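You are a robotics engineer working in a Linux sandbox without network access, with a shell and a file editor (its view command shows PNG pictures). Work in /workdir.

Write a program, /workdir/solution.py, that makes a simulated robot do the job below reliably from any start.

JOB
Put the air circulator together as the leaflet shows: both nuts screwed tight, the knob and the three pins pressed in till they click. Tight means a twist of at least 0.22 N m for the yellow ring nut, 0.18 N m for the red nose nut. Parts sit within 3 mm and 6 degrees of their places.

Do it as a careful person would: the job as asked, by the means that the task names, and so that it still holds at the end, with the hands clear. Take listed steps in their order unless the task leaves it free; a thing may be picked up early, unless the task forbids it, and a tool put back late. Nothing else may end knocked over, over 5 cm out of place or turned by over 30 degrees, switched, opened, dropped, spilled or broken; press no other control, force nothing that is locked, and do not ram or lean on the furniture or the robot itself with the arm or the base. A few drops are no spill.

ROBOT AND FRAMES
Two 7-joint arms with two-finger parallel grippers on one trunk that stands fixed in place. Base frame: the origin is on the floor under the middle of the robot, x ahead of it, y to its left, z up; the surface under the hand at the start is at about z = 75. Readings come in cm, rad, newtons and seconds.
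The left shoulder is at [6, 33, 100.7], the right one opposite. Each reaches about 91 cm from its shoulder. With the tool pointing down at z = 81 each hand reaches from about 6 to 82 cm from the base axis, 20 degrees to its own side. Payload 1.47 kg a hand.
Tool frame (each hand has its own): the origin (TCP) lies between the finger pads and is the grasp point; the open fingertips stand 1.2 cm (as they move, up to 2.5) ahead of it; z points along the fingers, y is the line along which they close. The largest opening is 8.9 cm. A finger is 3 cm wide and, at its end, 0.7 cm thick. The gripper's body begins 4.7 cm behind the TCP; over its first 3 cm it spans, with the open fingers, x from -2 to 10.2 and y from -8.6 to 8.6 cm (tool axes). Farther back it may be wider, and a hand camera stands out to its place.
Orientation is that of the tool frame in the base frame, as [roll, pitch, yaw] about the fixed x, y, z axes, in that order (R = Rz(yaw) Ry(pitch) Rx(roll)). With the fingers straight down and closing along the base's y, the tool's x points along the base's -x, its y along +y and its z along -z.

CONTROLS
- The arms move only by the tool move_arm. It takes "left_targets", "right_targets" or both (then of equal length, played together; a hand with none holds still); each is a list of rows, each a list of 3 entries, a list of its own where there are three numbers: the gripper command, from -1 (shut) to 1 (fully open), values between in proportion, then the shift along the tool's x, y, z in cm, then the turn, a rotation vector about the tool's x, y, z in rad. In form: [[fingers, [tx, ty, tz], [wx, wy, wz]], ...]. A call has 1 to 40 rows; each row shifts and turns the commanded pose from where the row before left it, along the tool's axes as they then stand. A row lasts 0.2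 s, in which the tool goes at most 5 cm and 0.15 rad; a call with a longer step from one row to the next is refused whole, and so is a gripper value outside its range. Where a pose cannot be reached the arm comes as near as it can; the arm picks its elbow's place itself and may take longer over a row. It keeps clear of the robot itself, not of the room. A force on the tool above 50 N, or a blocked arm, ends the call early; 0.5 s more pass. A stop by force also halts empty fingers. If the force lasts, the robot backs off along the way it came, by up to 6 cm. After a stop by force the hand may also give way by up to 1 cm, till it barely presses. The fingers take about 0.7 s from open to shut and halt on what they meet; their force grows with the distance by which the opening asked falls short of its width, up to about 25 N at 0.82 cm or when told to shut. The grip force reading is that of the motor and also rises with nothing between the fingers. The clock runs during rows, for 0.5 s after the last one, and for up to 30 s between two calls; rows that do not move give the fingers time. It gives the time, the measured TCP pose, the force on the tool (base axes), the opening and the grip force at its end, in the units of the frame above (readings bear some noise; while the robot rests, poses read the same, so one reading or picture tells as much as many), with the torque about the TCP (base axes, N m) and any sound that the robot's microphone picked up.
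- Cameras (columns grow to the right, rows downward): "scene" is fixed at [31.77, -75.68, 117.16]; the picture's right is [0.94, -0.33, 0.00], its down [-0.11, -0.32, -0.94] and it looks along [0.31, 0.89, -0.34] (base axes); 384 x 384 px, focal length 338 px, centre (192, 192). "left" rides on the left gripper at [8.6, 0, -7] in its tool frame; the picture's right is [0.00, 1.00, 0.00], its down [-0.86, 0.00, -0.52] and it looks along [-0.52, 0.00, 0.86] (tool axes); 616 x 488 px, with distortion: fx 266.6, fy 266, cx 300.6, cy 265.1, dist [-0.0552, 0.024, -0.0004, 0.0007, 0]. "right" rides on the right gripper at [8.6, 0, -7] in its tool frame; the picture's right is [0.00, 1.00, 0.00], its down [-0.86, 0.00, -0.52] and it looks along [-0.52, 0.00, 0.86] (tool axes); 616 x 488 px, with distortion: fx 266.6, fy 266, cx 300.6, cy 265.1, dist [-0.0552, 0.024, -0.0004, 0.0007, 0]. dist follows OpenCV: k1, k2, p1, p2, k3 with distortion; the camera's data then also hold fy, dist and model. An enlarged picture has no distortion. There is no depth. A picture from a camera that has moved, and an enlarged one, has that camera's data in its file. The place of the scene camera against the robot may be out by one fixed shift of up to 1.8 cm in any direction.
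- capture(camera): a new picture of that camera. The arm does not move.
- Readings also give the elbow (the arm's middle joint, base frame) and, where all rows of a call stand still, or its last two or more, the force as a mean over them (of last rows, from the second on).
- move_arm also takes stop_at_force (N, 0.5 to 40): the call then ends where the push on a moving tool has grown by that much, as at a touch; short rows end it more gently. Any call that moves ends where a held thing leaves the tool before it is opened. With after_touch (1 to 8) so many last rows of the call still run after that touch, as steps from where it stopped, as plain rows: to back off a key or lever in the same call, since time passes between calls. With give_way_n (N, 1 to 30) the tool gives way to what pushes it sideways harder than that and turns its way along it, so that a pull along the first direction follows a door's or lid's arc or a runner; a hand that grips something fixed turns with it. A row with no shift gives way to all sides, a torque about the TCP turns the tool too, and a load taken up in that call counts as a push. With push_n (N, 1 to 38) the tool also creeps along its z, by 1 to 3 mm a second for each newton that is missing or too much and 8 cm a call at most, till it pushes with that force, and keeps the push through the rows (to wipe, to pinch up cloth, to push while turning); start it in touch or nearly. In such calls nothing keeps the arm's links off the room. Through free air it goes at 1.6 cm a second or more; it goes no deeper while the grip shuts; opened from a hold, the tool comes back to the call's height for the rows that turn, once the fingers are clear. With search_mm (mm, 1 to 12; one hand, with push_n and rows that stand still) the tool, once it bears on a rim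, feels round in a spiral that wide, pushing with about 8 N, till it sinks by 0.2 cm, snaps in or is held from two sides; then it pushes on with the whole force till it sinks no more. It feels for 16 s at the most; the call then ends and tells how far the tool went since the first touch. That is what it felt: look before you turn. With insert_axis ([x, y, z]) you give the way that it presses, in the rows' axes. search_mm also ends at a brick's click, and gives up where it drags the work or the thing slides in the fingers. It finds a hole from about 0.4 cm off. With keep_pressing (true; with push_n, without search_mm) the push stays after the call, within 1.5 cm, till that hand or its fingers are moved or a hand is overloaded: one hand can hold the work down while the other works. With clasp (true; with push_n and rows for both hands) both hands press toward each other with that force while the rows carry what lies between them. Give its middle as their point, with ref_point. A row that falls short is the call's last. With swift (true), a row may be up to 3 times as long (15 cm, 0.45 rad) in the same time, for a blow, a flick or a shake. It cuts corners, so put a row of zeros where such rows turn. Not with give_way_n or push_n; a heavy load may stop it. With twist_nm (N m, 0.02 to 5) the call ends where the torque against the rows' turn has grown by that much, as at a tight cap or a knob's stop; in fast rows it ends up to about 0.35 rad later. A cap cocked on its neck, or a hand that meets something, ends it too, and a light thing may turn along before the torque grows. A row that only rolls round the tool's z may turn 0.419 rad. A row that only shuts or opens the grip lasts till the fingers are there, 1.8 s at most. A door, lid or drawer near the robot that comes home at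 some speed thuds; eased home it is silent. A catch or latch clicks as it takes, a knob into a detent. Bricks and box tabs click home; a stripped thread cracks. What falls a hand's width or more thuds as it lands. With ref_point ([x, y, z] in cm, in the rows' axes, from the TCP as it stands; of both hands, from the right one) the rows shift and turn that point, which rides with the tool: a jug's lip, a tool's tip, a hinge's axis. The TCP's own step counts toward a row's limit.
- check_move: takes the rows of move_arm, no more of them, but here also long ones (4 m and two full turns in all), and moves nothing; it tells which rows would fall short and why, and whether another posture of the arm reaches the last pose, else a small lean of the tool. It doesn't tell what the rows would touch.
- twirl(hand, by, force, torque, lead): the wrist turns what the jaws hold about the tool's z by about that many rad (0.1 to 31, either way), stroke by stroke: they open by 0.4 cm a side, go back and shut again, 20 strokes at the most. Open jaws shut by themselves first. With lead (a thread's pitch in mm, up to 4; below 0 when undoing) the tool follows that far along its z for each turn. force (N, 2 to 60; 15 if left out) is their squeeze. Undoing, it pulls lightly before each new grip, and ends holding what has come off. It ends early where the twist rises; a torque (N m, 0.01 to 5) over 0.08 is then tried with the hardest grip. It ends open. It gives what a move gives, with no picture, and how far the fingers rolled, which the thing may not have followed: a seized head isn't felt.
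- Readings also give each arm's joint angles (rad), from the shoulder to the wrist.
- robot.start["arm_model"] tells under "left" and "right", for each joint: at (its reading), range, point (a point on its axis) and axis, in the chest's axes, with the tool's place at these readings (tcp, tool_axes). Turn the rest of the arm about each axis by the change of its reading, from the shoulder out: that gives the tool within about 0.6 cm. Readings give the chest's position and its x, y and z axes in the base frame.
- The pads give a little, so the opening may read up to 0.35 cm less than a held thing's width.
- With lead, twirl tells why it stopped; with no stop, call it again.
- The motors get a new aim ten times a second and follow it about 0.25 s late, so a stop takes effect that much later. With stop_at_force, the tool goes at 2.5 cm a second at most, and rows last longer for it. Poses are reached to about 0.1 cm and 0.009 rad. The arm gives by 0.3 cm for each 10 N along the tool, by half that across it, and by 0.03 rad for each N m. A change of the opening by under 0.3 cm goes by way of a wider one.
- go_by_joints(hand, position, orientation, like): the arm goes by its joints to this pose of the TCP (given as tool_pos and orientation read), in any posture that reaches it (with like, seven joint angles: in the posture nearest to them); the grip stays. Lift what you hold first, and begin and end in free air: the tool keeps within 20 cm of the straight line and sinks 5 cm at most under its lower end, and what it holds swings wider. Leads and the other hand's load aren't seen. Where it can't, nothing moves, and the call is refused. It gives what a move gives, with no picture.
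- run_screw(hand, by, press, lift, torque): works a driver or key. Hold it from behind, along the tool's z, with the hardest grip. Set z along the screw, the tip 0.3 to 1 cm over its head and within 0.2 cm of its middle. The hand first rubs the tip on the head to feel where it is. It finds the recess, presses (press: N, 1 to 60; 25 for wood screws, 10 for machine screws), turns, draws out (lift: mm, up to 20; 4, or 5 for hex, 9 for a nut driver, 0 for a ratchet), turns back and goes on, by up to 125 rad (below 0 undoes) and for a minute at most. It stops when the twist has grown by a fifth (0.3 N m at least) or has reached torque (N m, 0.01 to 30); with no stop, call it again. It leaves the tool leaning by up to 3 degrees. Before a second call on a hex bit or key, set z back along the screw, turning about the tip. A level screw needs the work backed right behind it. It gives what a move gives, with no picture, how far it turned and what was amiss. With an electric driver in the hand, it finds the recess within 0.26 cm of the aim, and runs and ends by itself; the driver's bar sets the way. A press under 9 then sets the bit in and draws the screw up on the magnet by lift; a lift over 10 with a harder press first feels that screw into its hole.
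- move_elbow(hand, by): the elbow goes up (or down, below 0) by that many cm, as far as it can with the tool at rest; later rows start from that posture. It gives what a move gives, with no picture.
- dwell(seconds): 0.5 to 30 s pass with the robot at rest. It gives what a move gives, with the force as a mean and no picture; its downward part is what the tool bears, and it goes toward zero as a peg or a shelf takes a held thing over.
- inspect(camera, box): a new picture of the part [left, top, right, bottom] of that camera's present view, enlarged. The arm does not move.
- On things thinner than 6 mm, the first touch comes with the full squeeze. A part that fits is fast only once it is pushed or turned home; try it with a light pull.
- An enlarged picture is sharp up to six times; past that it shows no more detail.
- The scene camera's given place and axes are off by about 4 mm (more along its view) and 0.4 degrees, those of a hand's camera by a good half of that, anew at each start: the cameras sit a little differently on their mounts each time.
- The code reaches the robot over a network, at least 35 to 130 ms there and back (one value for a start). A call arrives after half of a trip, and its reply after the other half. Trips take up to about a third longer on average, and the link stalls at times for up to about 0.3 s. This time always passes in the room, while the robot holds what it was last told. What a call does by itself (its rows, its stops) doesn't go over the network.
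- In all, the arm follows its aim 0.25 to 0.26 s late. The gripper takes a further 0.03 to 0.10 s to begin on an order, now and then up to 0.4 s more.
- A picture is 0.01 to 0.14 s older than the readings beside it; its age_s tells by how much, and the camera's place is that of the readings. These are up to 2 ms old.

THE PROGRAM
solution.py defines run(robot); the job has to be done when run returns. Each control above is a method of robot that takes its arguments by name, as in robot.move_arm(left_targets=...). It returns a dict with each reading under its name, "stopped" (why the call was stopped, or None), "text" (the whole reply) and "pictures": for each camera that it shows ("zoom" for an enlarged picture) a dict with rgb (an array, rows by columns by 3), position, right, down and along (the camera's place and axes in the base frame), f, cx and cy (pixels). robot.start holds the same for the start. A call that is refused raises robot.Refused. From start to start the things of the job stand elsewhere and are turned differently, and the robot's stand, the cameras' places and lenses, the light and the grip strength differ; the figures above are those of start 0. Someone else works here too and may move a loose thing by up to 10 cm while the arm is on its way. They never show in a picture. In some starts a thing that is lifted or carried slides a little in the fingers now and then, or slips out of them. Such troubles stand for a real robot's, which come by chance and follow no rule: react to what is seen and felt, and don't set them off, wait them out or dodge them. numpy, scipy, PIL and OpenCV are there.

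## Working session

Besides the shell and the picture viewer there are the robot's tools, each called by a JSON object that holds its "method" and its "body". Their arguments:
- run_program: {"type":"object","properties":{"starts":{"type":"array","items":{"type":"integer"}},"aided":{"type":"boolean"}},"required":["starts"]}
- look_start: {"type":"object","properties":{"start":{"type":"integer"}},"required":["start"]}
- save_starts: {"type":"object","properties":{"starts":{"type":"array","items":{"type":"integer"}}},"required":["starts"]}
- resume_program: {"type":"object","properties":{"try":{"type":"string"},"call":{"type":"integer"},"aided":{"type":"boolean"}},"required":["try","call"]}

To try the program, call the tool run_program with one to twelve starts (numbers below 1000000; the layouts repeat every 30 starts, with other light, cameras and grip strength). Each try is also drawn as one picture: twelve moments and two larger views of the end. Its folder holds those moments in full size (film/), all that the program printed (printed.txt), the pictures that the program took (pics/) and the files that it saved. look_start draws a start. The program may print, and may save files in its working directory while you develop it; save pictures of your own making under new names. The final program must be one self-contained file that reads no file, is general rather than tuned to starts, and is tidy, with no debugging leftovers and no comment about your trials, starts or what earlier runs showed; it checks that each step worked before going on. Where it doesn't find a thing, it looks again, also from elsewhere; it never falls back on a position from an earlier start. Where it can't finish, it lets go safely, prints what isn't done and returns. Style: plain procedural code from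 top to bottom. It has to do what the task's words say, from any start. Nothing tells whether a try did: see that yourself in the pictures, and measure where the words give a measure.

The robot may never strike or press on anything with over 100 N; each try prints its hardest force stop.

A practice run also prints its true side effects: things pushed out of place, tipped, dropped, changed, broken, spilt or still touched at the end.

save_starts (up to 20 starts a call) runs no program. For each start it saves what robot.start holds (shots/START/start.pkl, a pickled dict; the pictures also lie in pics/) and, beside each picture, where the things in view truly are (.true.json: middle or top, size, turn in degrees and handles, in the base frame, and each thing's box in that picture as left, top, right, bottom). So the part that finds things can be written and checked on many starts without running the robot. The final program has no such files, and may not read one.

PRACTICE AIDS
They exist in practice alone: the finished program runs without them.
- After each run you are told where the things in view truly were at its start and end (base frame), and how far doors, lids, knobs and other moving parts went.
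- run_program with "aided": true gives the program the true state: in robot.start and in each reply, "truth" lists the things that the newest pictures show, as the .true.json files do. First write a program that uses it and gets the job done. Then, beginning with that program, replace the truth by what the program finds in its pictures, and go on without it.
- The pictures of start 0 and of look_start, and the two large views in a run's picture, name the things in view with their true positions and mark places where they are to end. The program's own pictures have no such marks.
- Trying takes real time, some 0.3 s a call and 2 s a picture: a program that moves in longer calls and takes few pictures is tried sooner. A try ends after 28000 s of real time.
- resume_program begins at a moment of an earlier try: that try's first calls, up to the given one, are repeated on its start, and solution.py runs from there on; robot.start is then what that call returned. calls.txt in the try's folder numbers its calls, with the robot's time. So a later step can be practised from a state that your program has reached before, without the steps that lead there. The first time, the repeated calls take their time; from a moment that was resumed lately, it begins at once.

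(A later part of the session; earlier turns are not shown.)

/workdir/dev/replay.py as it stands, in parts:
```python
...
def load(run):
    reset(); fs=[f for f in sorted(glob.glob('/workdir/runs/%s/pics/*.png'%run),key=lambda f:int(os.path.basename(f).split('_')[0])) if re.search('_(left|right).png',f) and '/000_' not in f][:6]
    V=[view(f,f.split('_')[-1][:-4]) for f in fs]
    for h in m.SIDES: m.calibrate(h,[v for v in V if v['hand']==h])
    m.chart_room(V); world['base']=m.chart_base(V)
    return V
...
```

View /workdir/dev/retry_a.png

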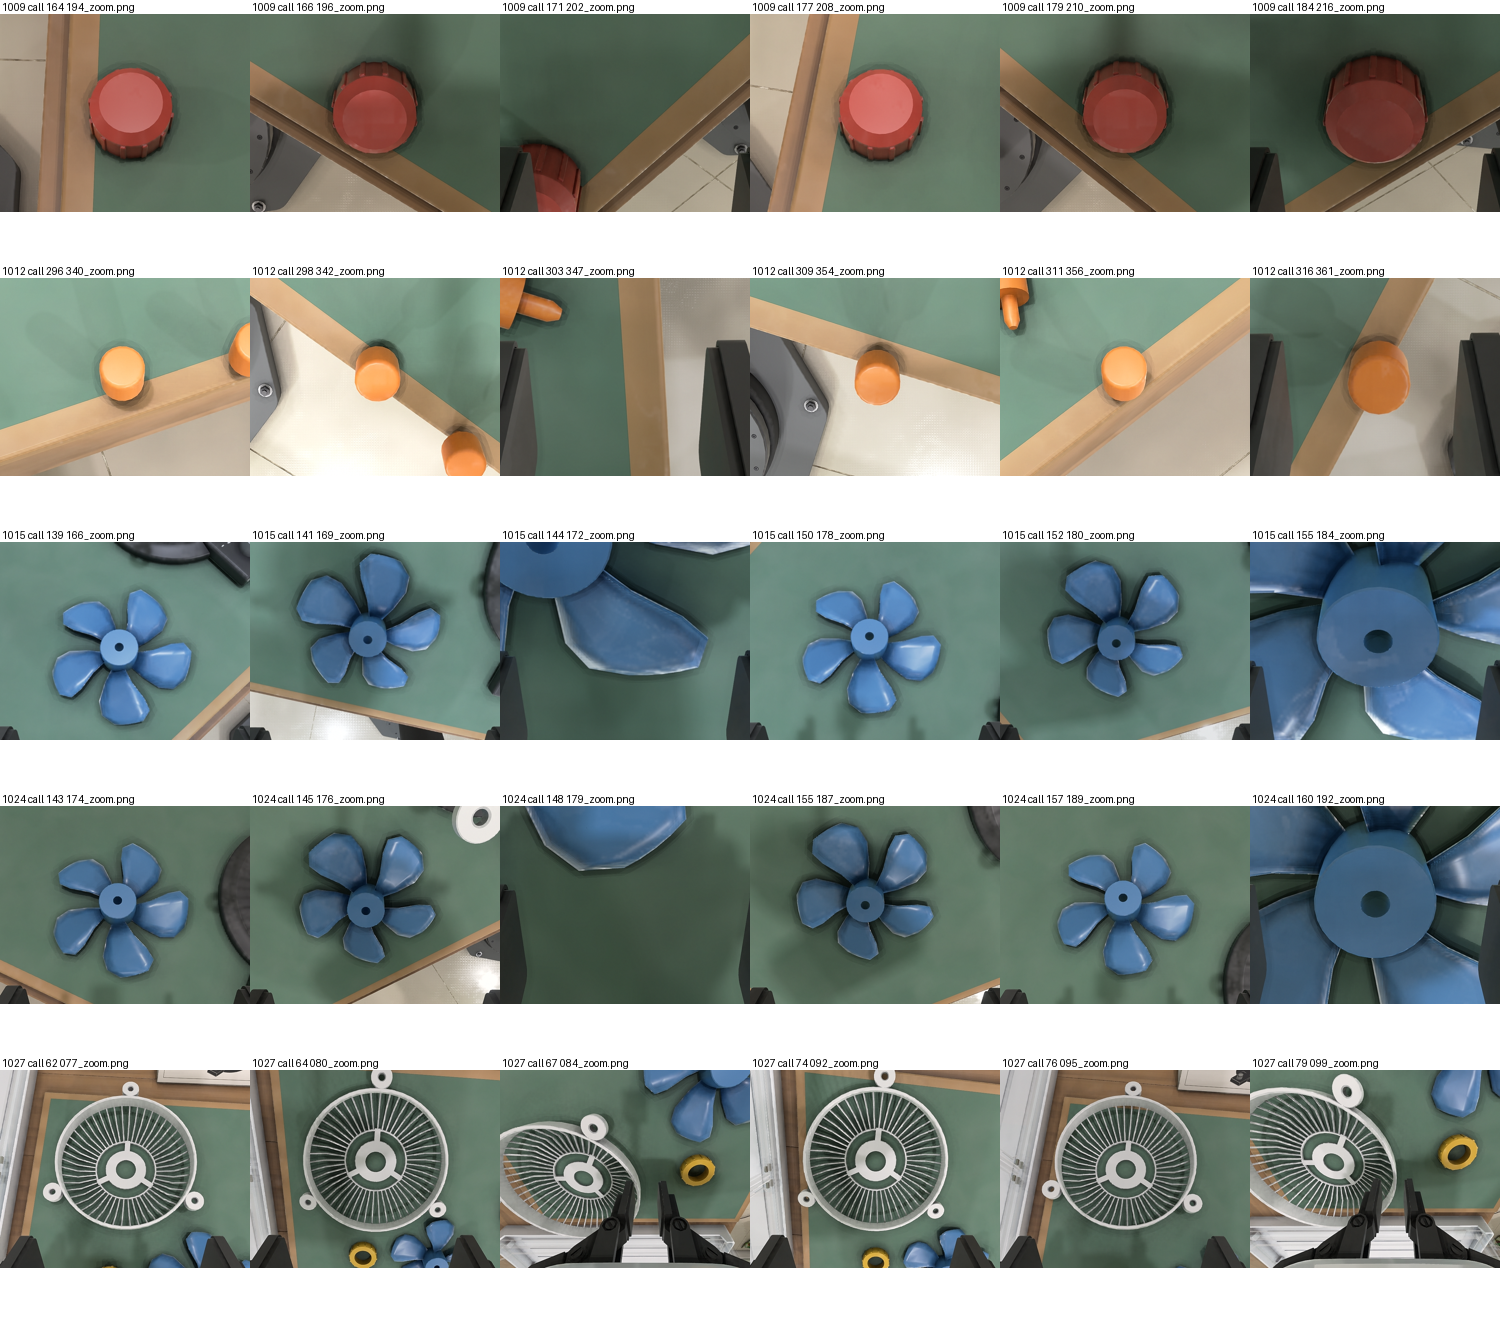

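View /workdir/dev/retry_b.png

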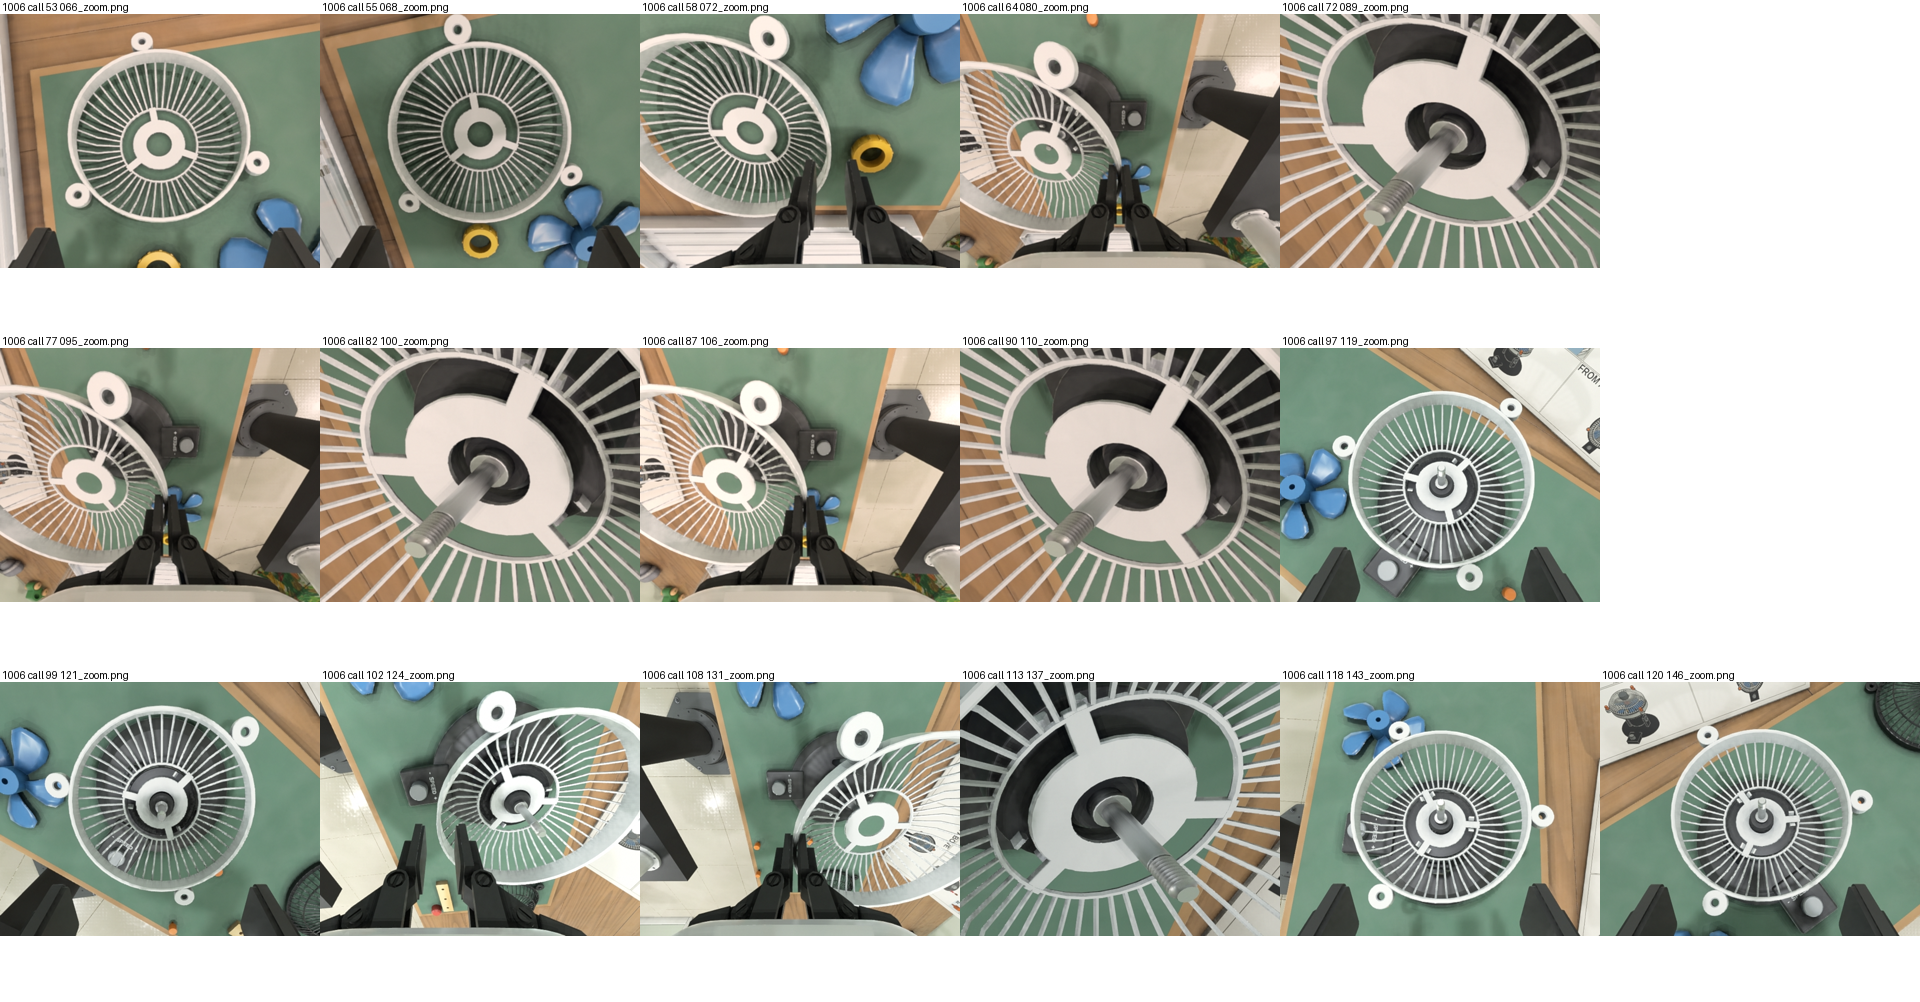

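View /workdir/dev/retry_c.png

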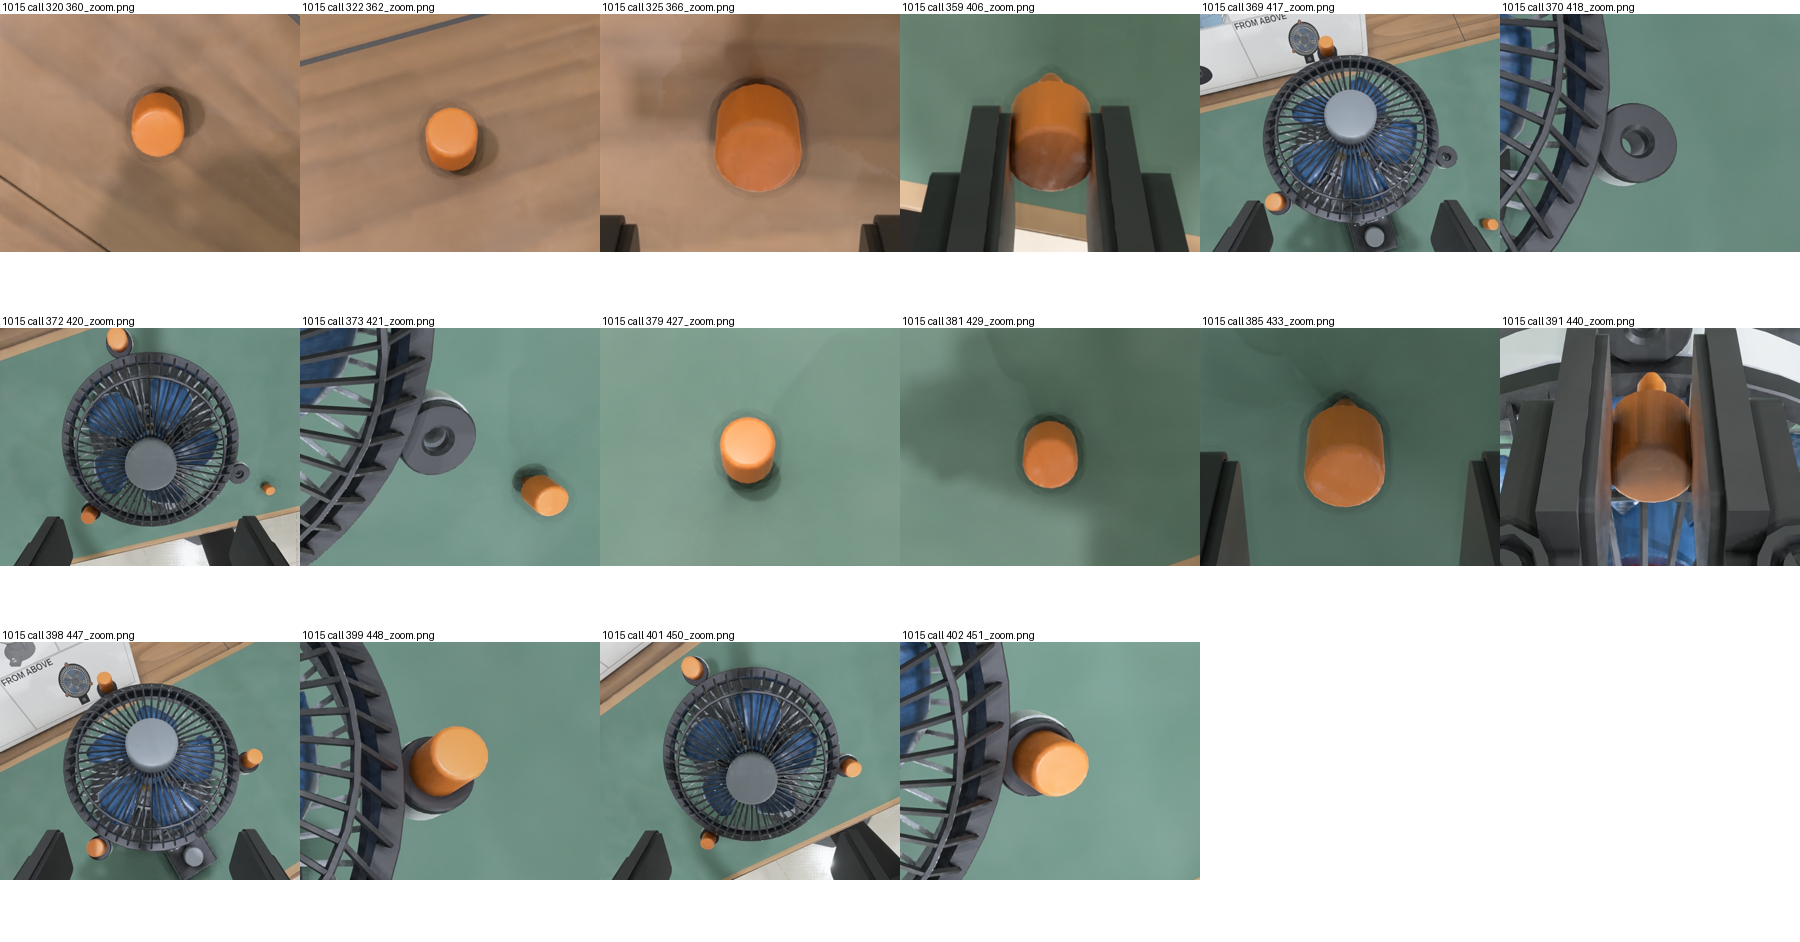

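```bash
cd /workdir; sed -n 56,101p runs/042_start1006/calls.txt | tr '\n' ';'; echo; echo; sed -n 292,306p runs/042_start1012/calls.txt | tr '\n' ';'; echo; ls runs/042_start1006/film runs/042_start1012/film; sed -n 227,237p solution.py; sed -n 363,415p solution.py; sed -n 449,461p solution.py
python3 - <<'EOF'
import json, glob
for s, lo, hi in (('1006', 100, 121), ('1012', 336, 352)):
    for p in sorted(glob.glob(f'runs/042_start{s}/pics/*.json')):
        n = int(p.split('/')[-1][:3])
        if lo <= n <= hi:
            j = json.load(open(p)); print(s, p.split('/')[-1], {k: j[k] for k in j if k in ('position', 'along', 't', 'age_s')})
EOF
```

```text
56 102.2 s check_move;57 106.2 s move_arm;58 106.3 s inspect;59 107.1 s move_arm;60 109.3 s move_arm;61 110.5 s move_arm;62 111.9 s move_arm;63 115.7 s move_arm;64 115.7 s inspect;65 118.8 s move_arm;66 119.6 s move_arm;67 120.4 s move_arm;68 121.2 s move_arm;69 122.0 s move_arm;70 122.8 s move_arm;71 123.5 s move_arm;72 123.6 s inspect;73 124.5 s move_arm;74 126.0 s move_arm;75 130.1 s move_arm;76 130.9 s move_arm;77 131.0 s inspect;78 134.3 s move_arm;79 135.1 s move_arm;80 135.8 s move_arm;81 136.6 s move_arm;82 136.7 s inspect;83 137.6 s move_arm;84 139.4 s move_arm;85 144.0 s move_arm;86 144.8 s move_arm;87 144.8 s inspect;88 148.1 s move_arm;89 148.9 s move_arm;90 149.0 s inspect;91 151.0 s move_arm;92 151.9 s move_arm;93 156.7 s move_arm;94 161.5 s move_arm;95 162.9 s move_arm;96 166.5 s move_arm;97 166.6 s inspect;98 168.8 s move_arm;99 168.9 s inspect;100 171.2 s check_move;101 175.0 s move_arm;

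292 846.6 s move_arm;293 846.7 s capture;294 846.8 s capture;295 852.8 s move_arm;296 852.9 s inspect;297 857.1 s move_arm;298 857.2 s inspect;299 861.2 s move_arm;300 866.3 s go_by_joints;301 866.4 s check_move;302 872.1 s move_arm;303 872.2 s inspect;304 877.7 s move_arm;305 878.9 s move_arm;306 878.9 s capture;
runs/042_start1006/film:
00_0s.png
01_28s.png
02_58s.png
03_91s.png
04_116s.png
05_145s.png
06_186s.png
07_236s.png
08_395s.png
09_519s.png
10_745s.png
11_926s.png

runs/042_start1012/film:
00_0s.png
01_25s.png
02_53s.png
03_89s.png
04_115s.png
05_150s.png
06_193s.png
07_299s.png
08_441s.png
09_681s.png
10_839s.png
11_1016s.png
def call(control, **arguments):
    try:
        reply = getattr(world['robot'], control)(**arguments)
    except world['robot'].Refused as refusal:
        return {'stopped': f'refused: {refusal}'}
    if 'left_tool_pos' in reply:
        world['readings'] = reply
    world['clicks'] += 'heard: snap' in reply['text']
    return reply


def play(hand, steps, **options):
    rows = [[world['fingers'][hand], np.asarray(shift).tolist(), np.asarray(spin).tolist()] for shift, spin in steps]
    return call('move_arm', **{hand + '_targets': rows}, **options)


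def set_fingers(hand, width):
    world['fingers'][hand] = float(np.clip(width / 8.9 * 2 - 1, -1, 1))


def work_fingers(hand, width):
    set_fingers(hand, width)
    play(hand, [(ZERO, ZERO)])


def holds(hand, width):
    return max(width - 0.45, 0.08) < reading(hand, 'grip_width') < width + 0.45


def glide(hand, poses, step=4., **options):
    """Moves the tool in straight lines through the poses; tells whether nothing stopped it."""
    p, R = tool(hand)
    steps = []
    for q, Q in poses:
        spin = rotvec(R.T @ Q)
        count = int(max(norm(q - p) / step, norm(spin) / 0.145)) + 1
        for _ in range(count):
            steps.append((R.T @ (q - p) / count, spin / count))
            R = R @ turn(spin / count)
        p = q
    for first in range(0, len(steps), 40):
        reply = play(hand, steps[first:first + 40], **options)
        if reply['stopped'] or 'out of reach' in reply['text']:
            return not reply['stopped']
    return True


def feel(hand, shift, force):
    """Moves slowly by the shift; tells whether the tool got there without meeting that force."""
    p, R = tool(hand)
    return glide(hand, [(p + shift, R)], step=0.4, stop_at_force=force)


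def settle(hand, goal, point=ZERO, within=0.05):
    """Corrects the tool until this point of its frame is where the goal wants it."""
    for _ in range(7):
        miss = carry(goal, point) - carry(tool(hand), point)
        if norm(miss[:2]) < within and abs(miss[2]) < 0.12 and norm(rotvec(goal[1].T @ tool(hand)[1])) < 0.012:
            return True
        if not glide(hand, [goal], step=0.5, stop_at_force=5):
            return False
    return norm(carry(goal, point) - carry(tool(hand), point)) < 0.3


def travel(hand, goal, load=()):
    """Takes the hand, with the balls of its load, through free air to the goal; tells whether it arrived."""
    balls = np.vstack([gripper(max(reading(hand, 'grip_width'), 4.45 * (world['fingers'][hand] + 1))), *load])
    for attempt in range(4):
        if attempt == 2 and glide(hand, route(hand, station(hand, *REST), balls)):
            take_rest_posture(hand)
        if not glide(hand, route(hand, goal, balls)):
            return False
        if norm(tool(hand)[0] - goal[0]) < 0.6 and norm(rotvec(goal[1].T @ tool(hand)[1])) < 0.05:
            return True
    return False


1006 100_zoom.json {'position': [57.24, -16.56, 100.41], 'along': [0.0274, 0.5064, -0.8619], 'age_s': 0.105}
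1006 106_zoom.json {'position': [57.45, -16.48, 106.42], 'along': [0.0272, 0.5064, -0.8618], 'age_s': 0.117}
1006 110_zoom.json {'position': [57.29, -16.05, 100.45], 'along': [0.0358, 0.5027, -0.8637], 'age_s': 0.099}
1006 119_zoom.json {'position': [60.09, -12.81, 110.16], 'along': [0.1664, 0.1222, -0.9785], 'age_s': 0.101}
1006 121_zoom.json {'position': [70.76, -4.88, 111.05], 'along': [-0.311, -0.2259, -0.9232], 'age_s': 0.099}
1012 337_left.json {'position': [36.77, 41.37, 119.22], 'along': [0.2085, -0.14, -0.9679], 'age_s': 0.045}
1012 338_right.json {'position': [36.8, -41.51, 119.01], 'along': [0.2089, 0.144, -0.9673], 'age_s': 0.024}
1012 340_zoom.json {'position': [42.13, -12.45, 96.56], 'along': [0.1911, -0.0714, -0.9789], 'age_s': 0.042}
1012 342_zoom.json {'position': [55.16, -9.87, 96.27], 'along': [-0.4092, -0.3127, -0.8572], 'age_s': 0.027}
1012 347_zoom.json {'position': [48.9, -19.55, 93.7], 'along': [0.0049, 0.1578, -0.9875], 'age_s': 0.036}
1012 350_left.json {'position': [36.73, 41.3, 118.95], 'along': [0.208, -0.1449, -0.9673], 'age_s': 0.02}
1012 351_right.json {'position': [36.79, -41.49, 118.95], 'along': [0.2093, 0.1425, -0.9674], 'age_s': 0.033}
```

View /workdir/runs/042_start1012/film.png

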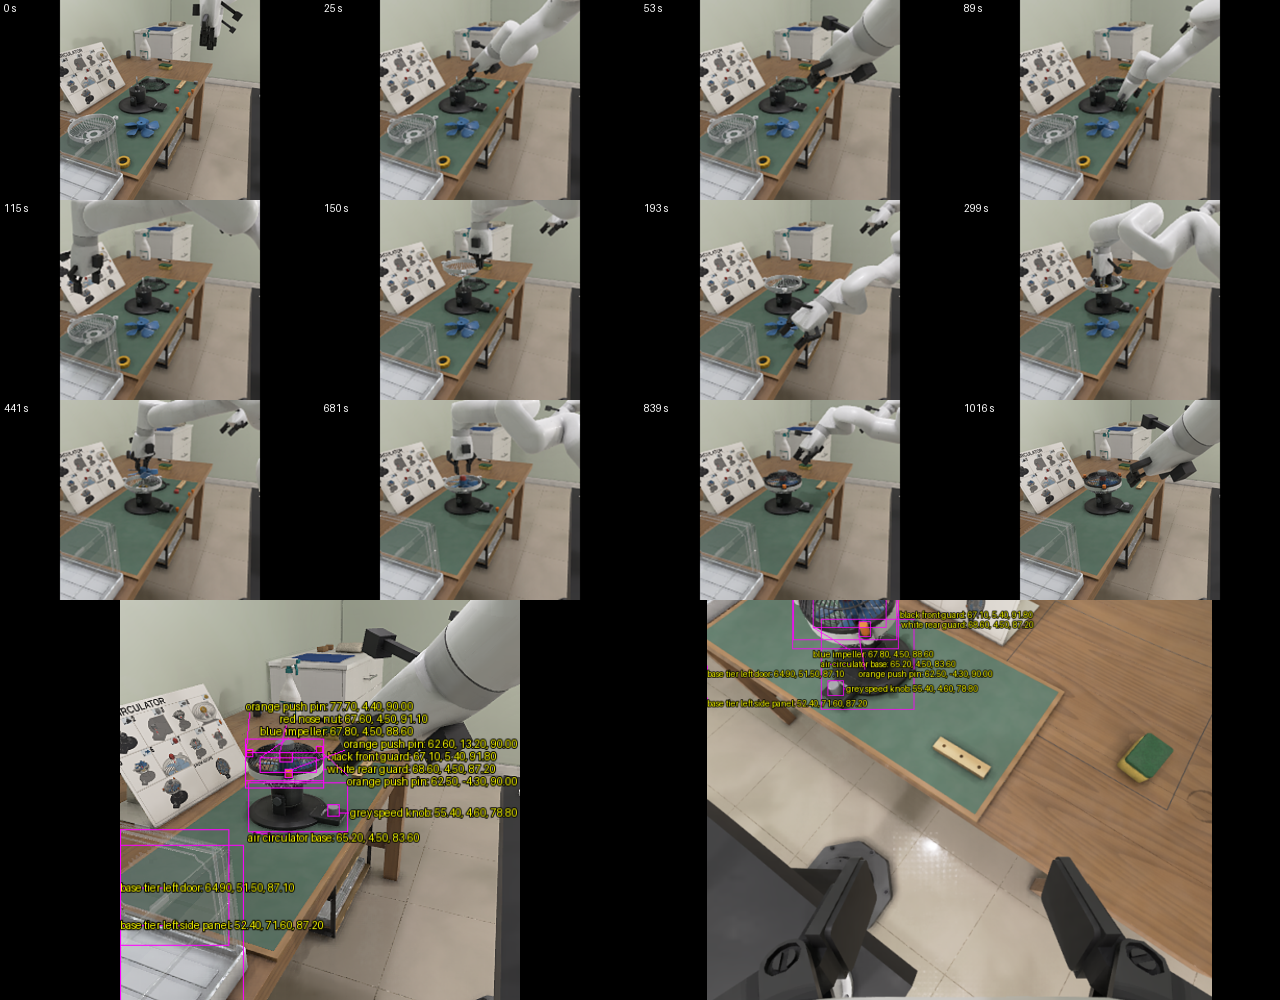

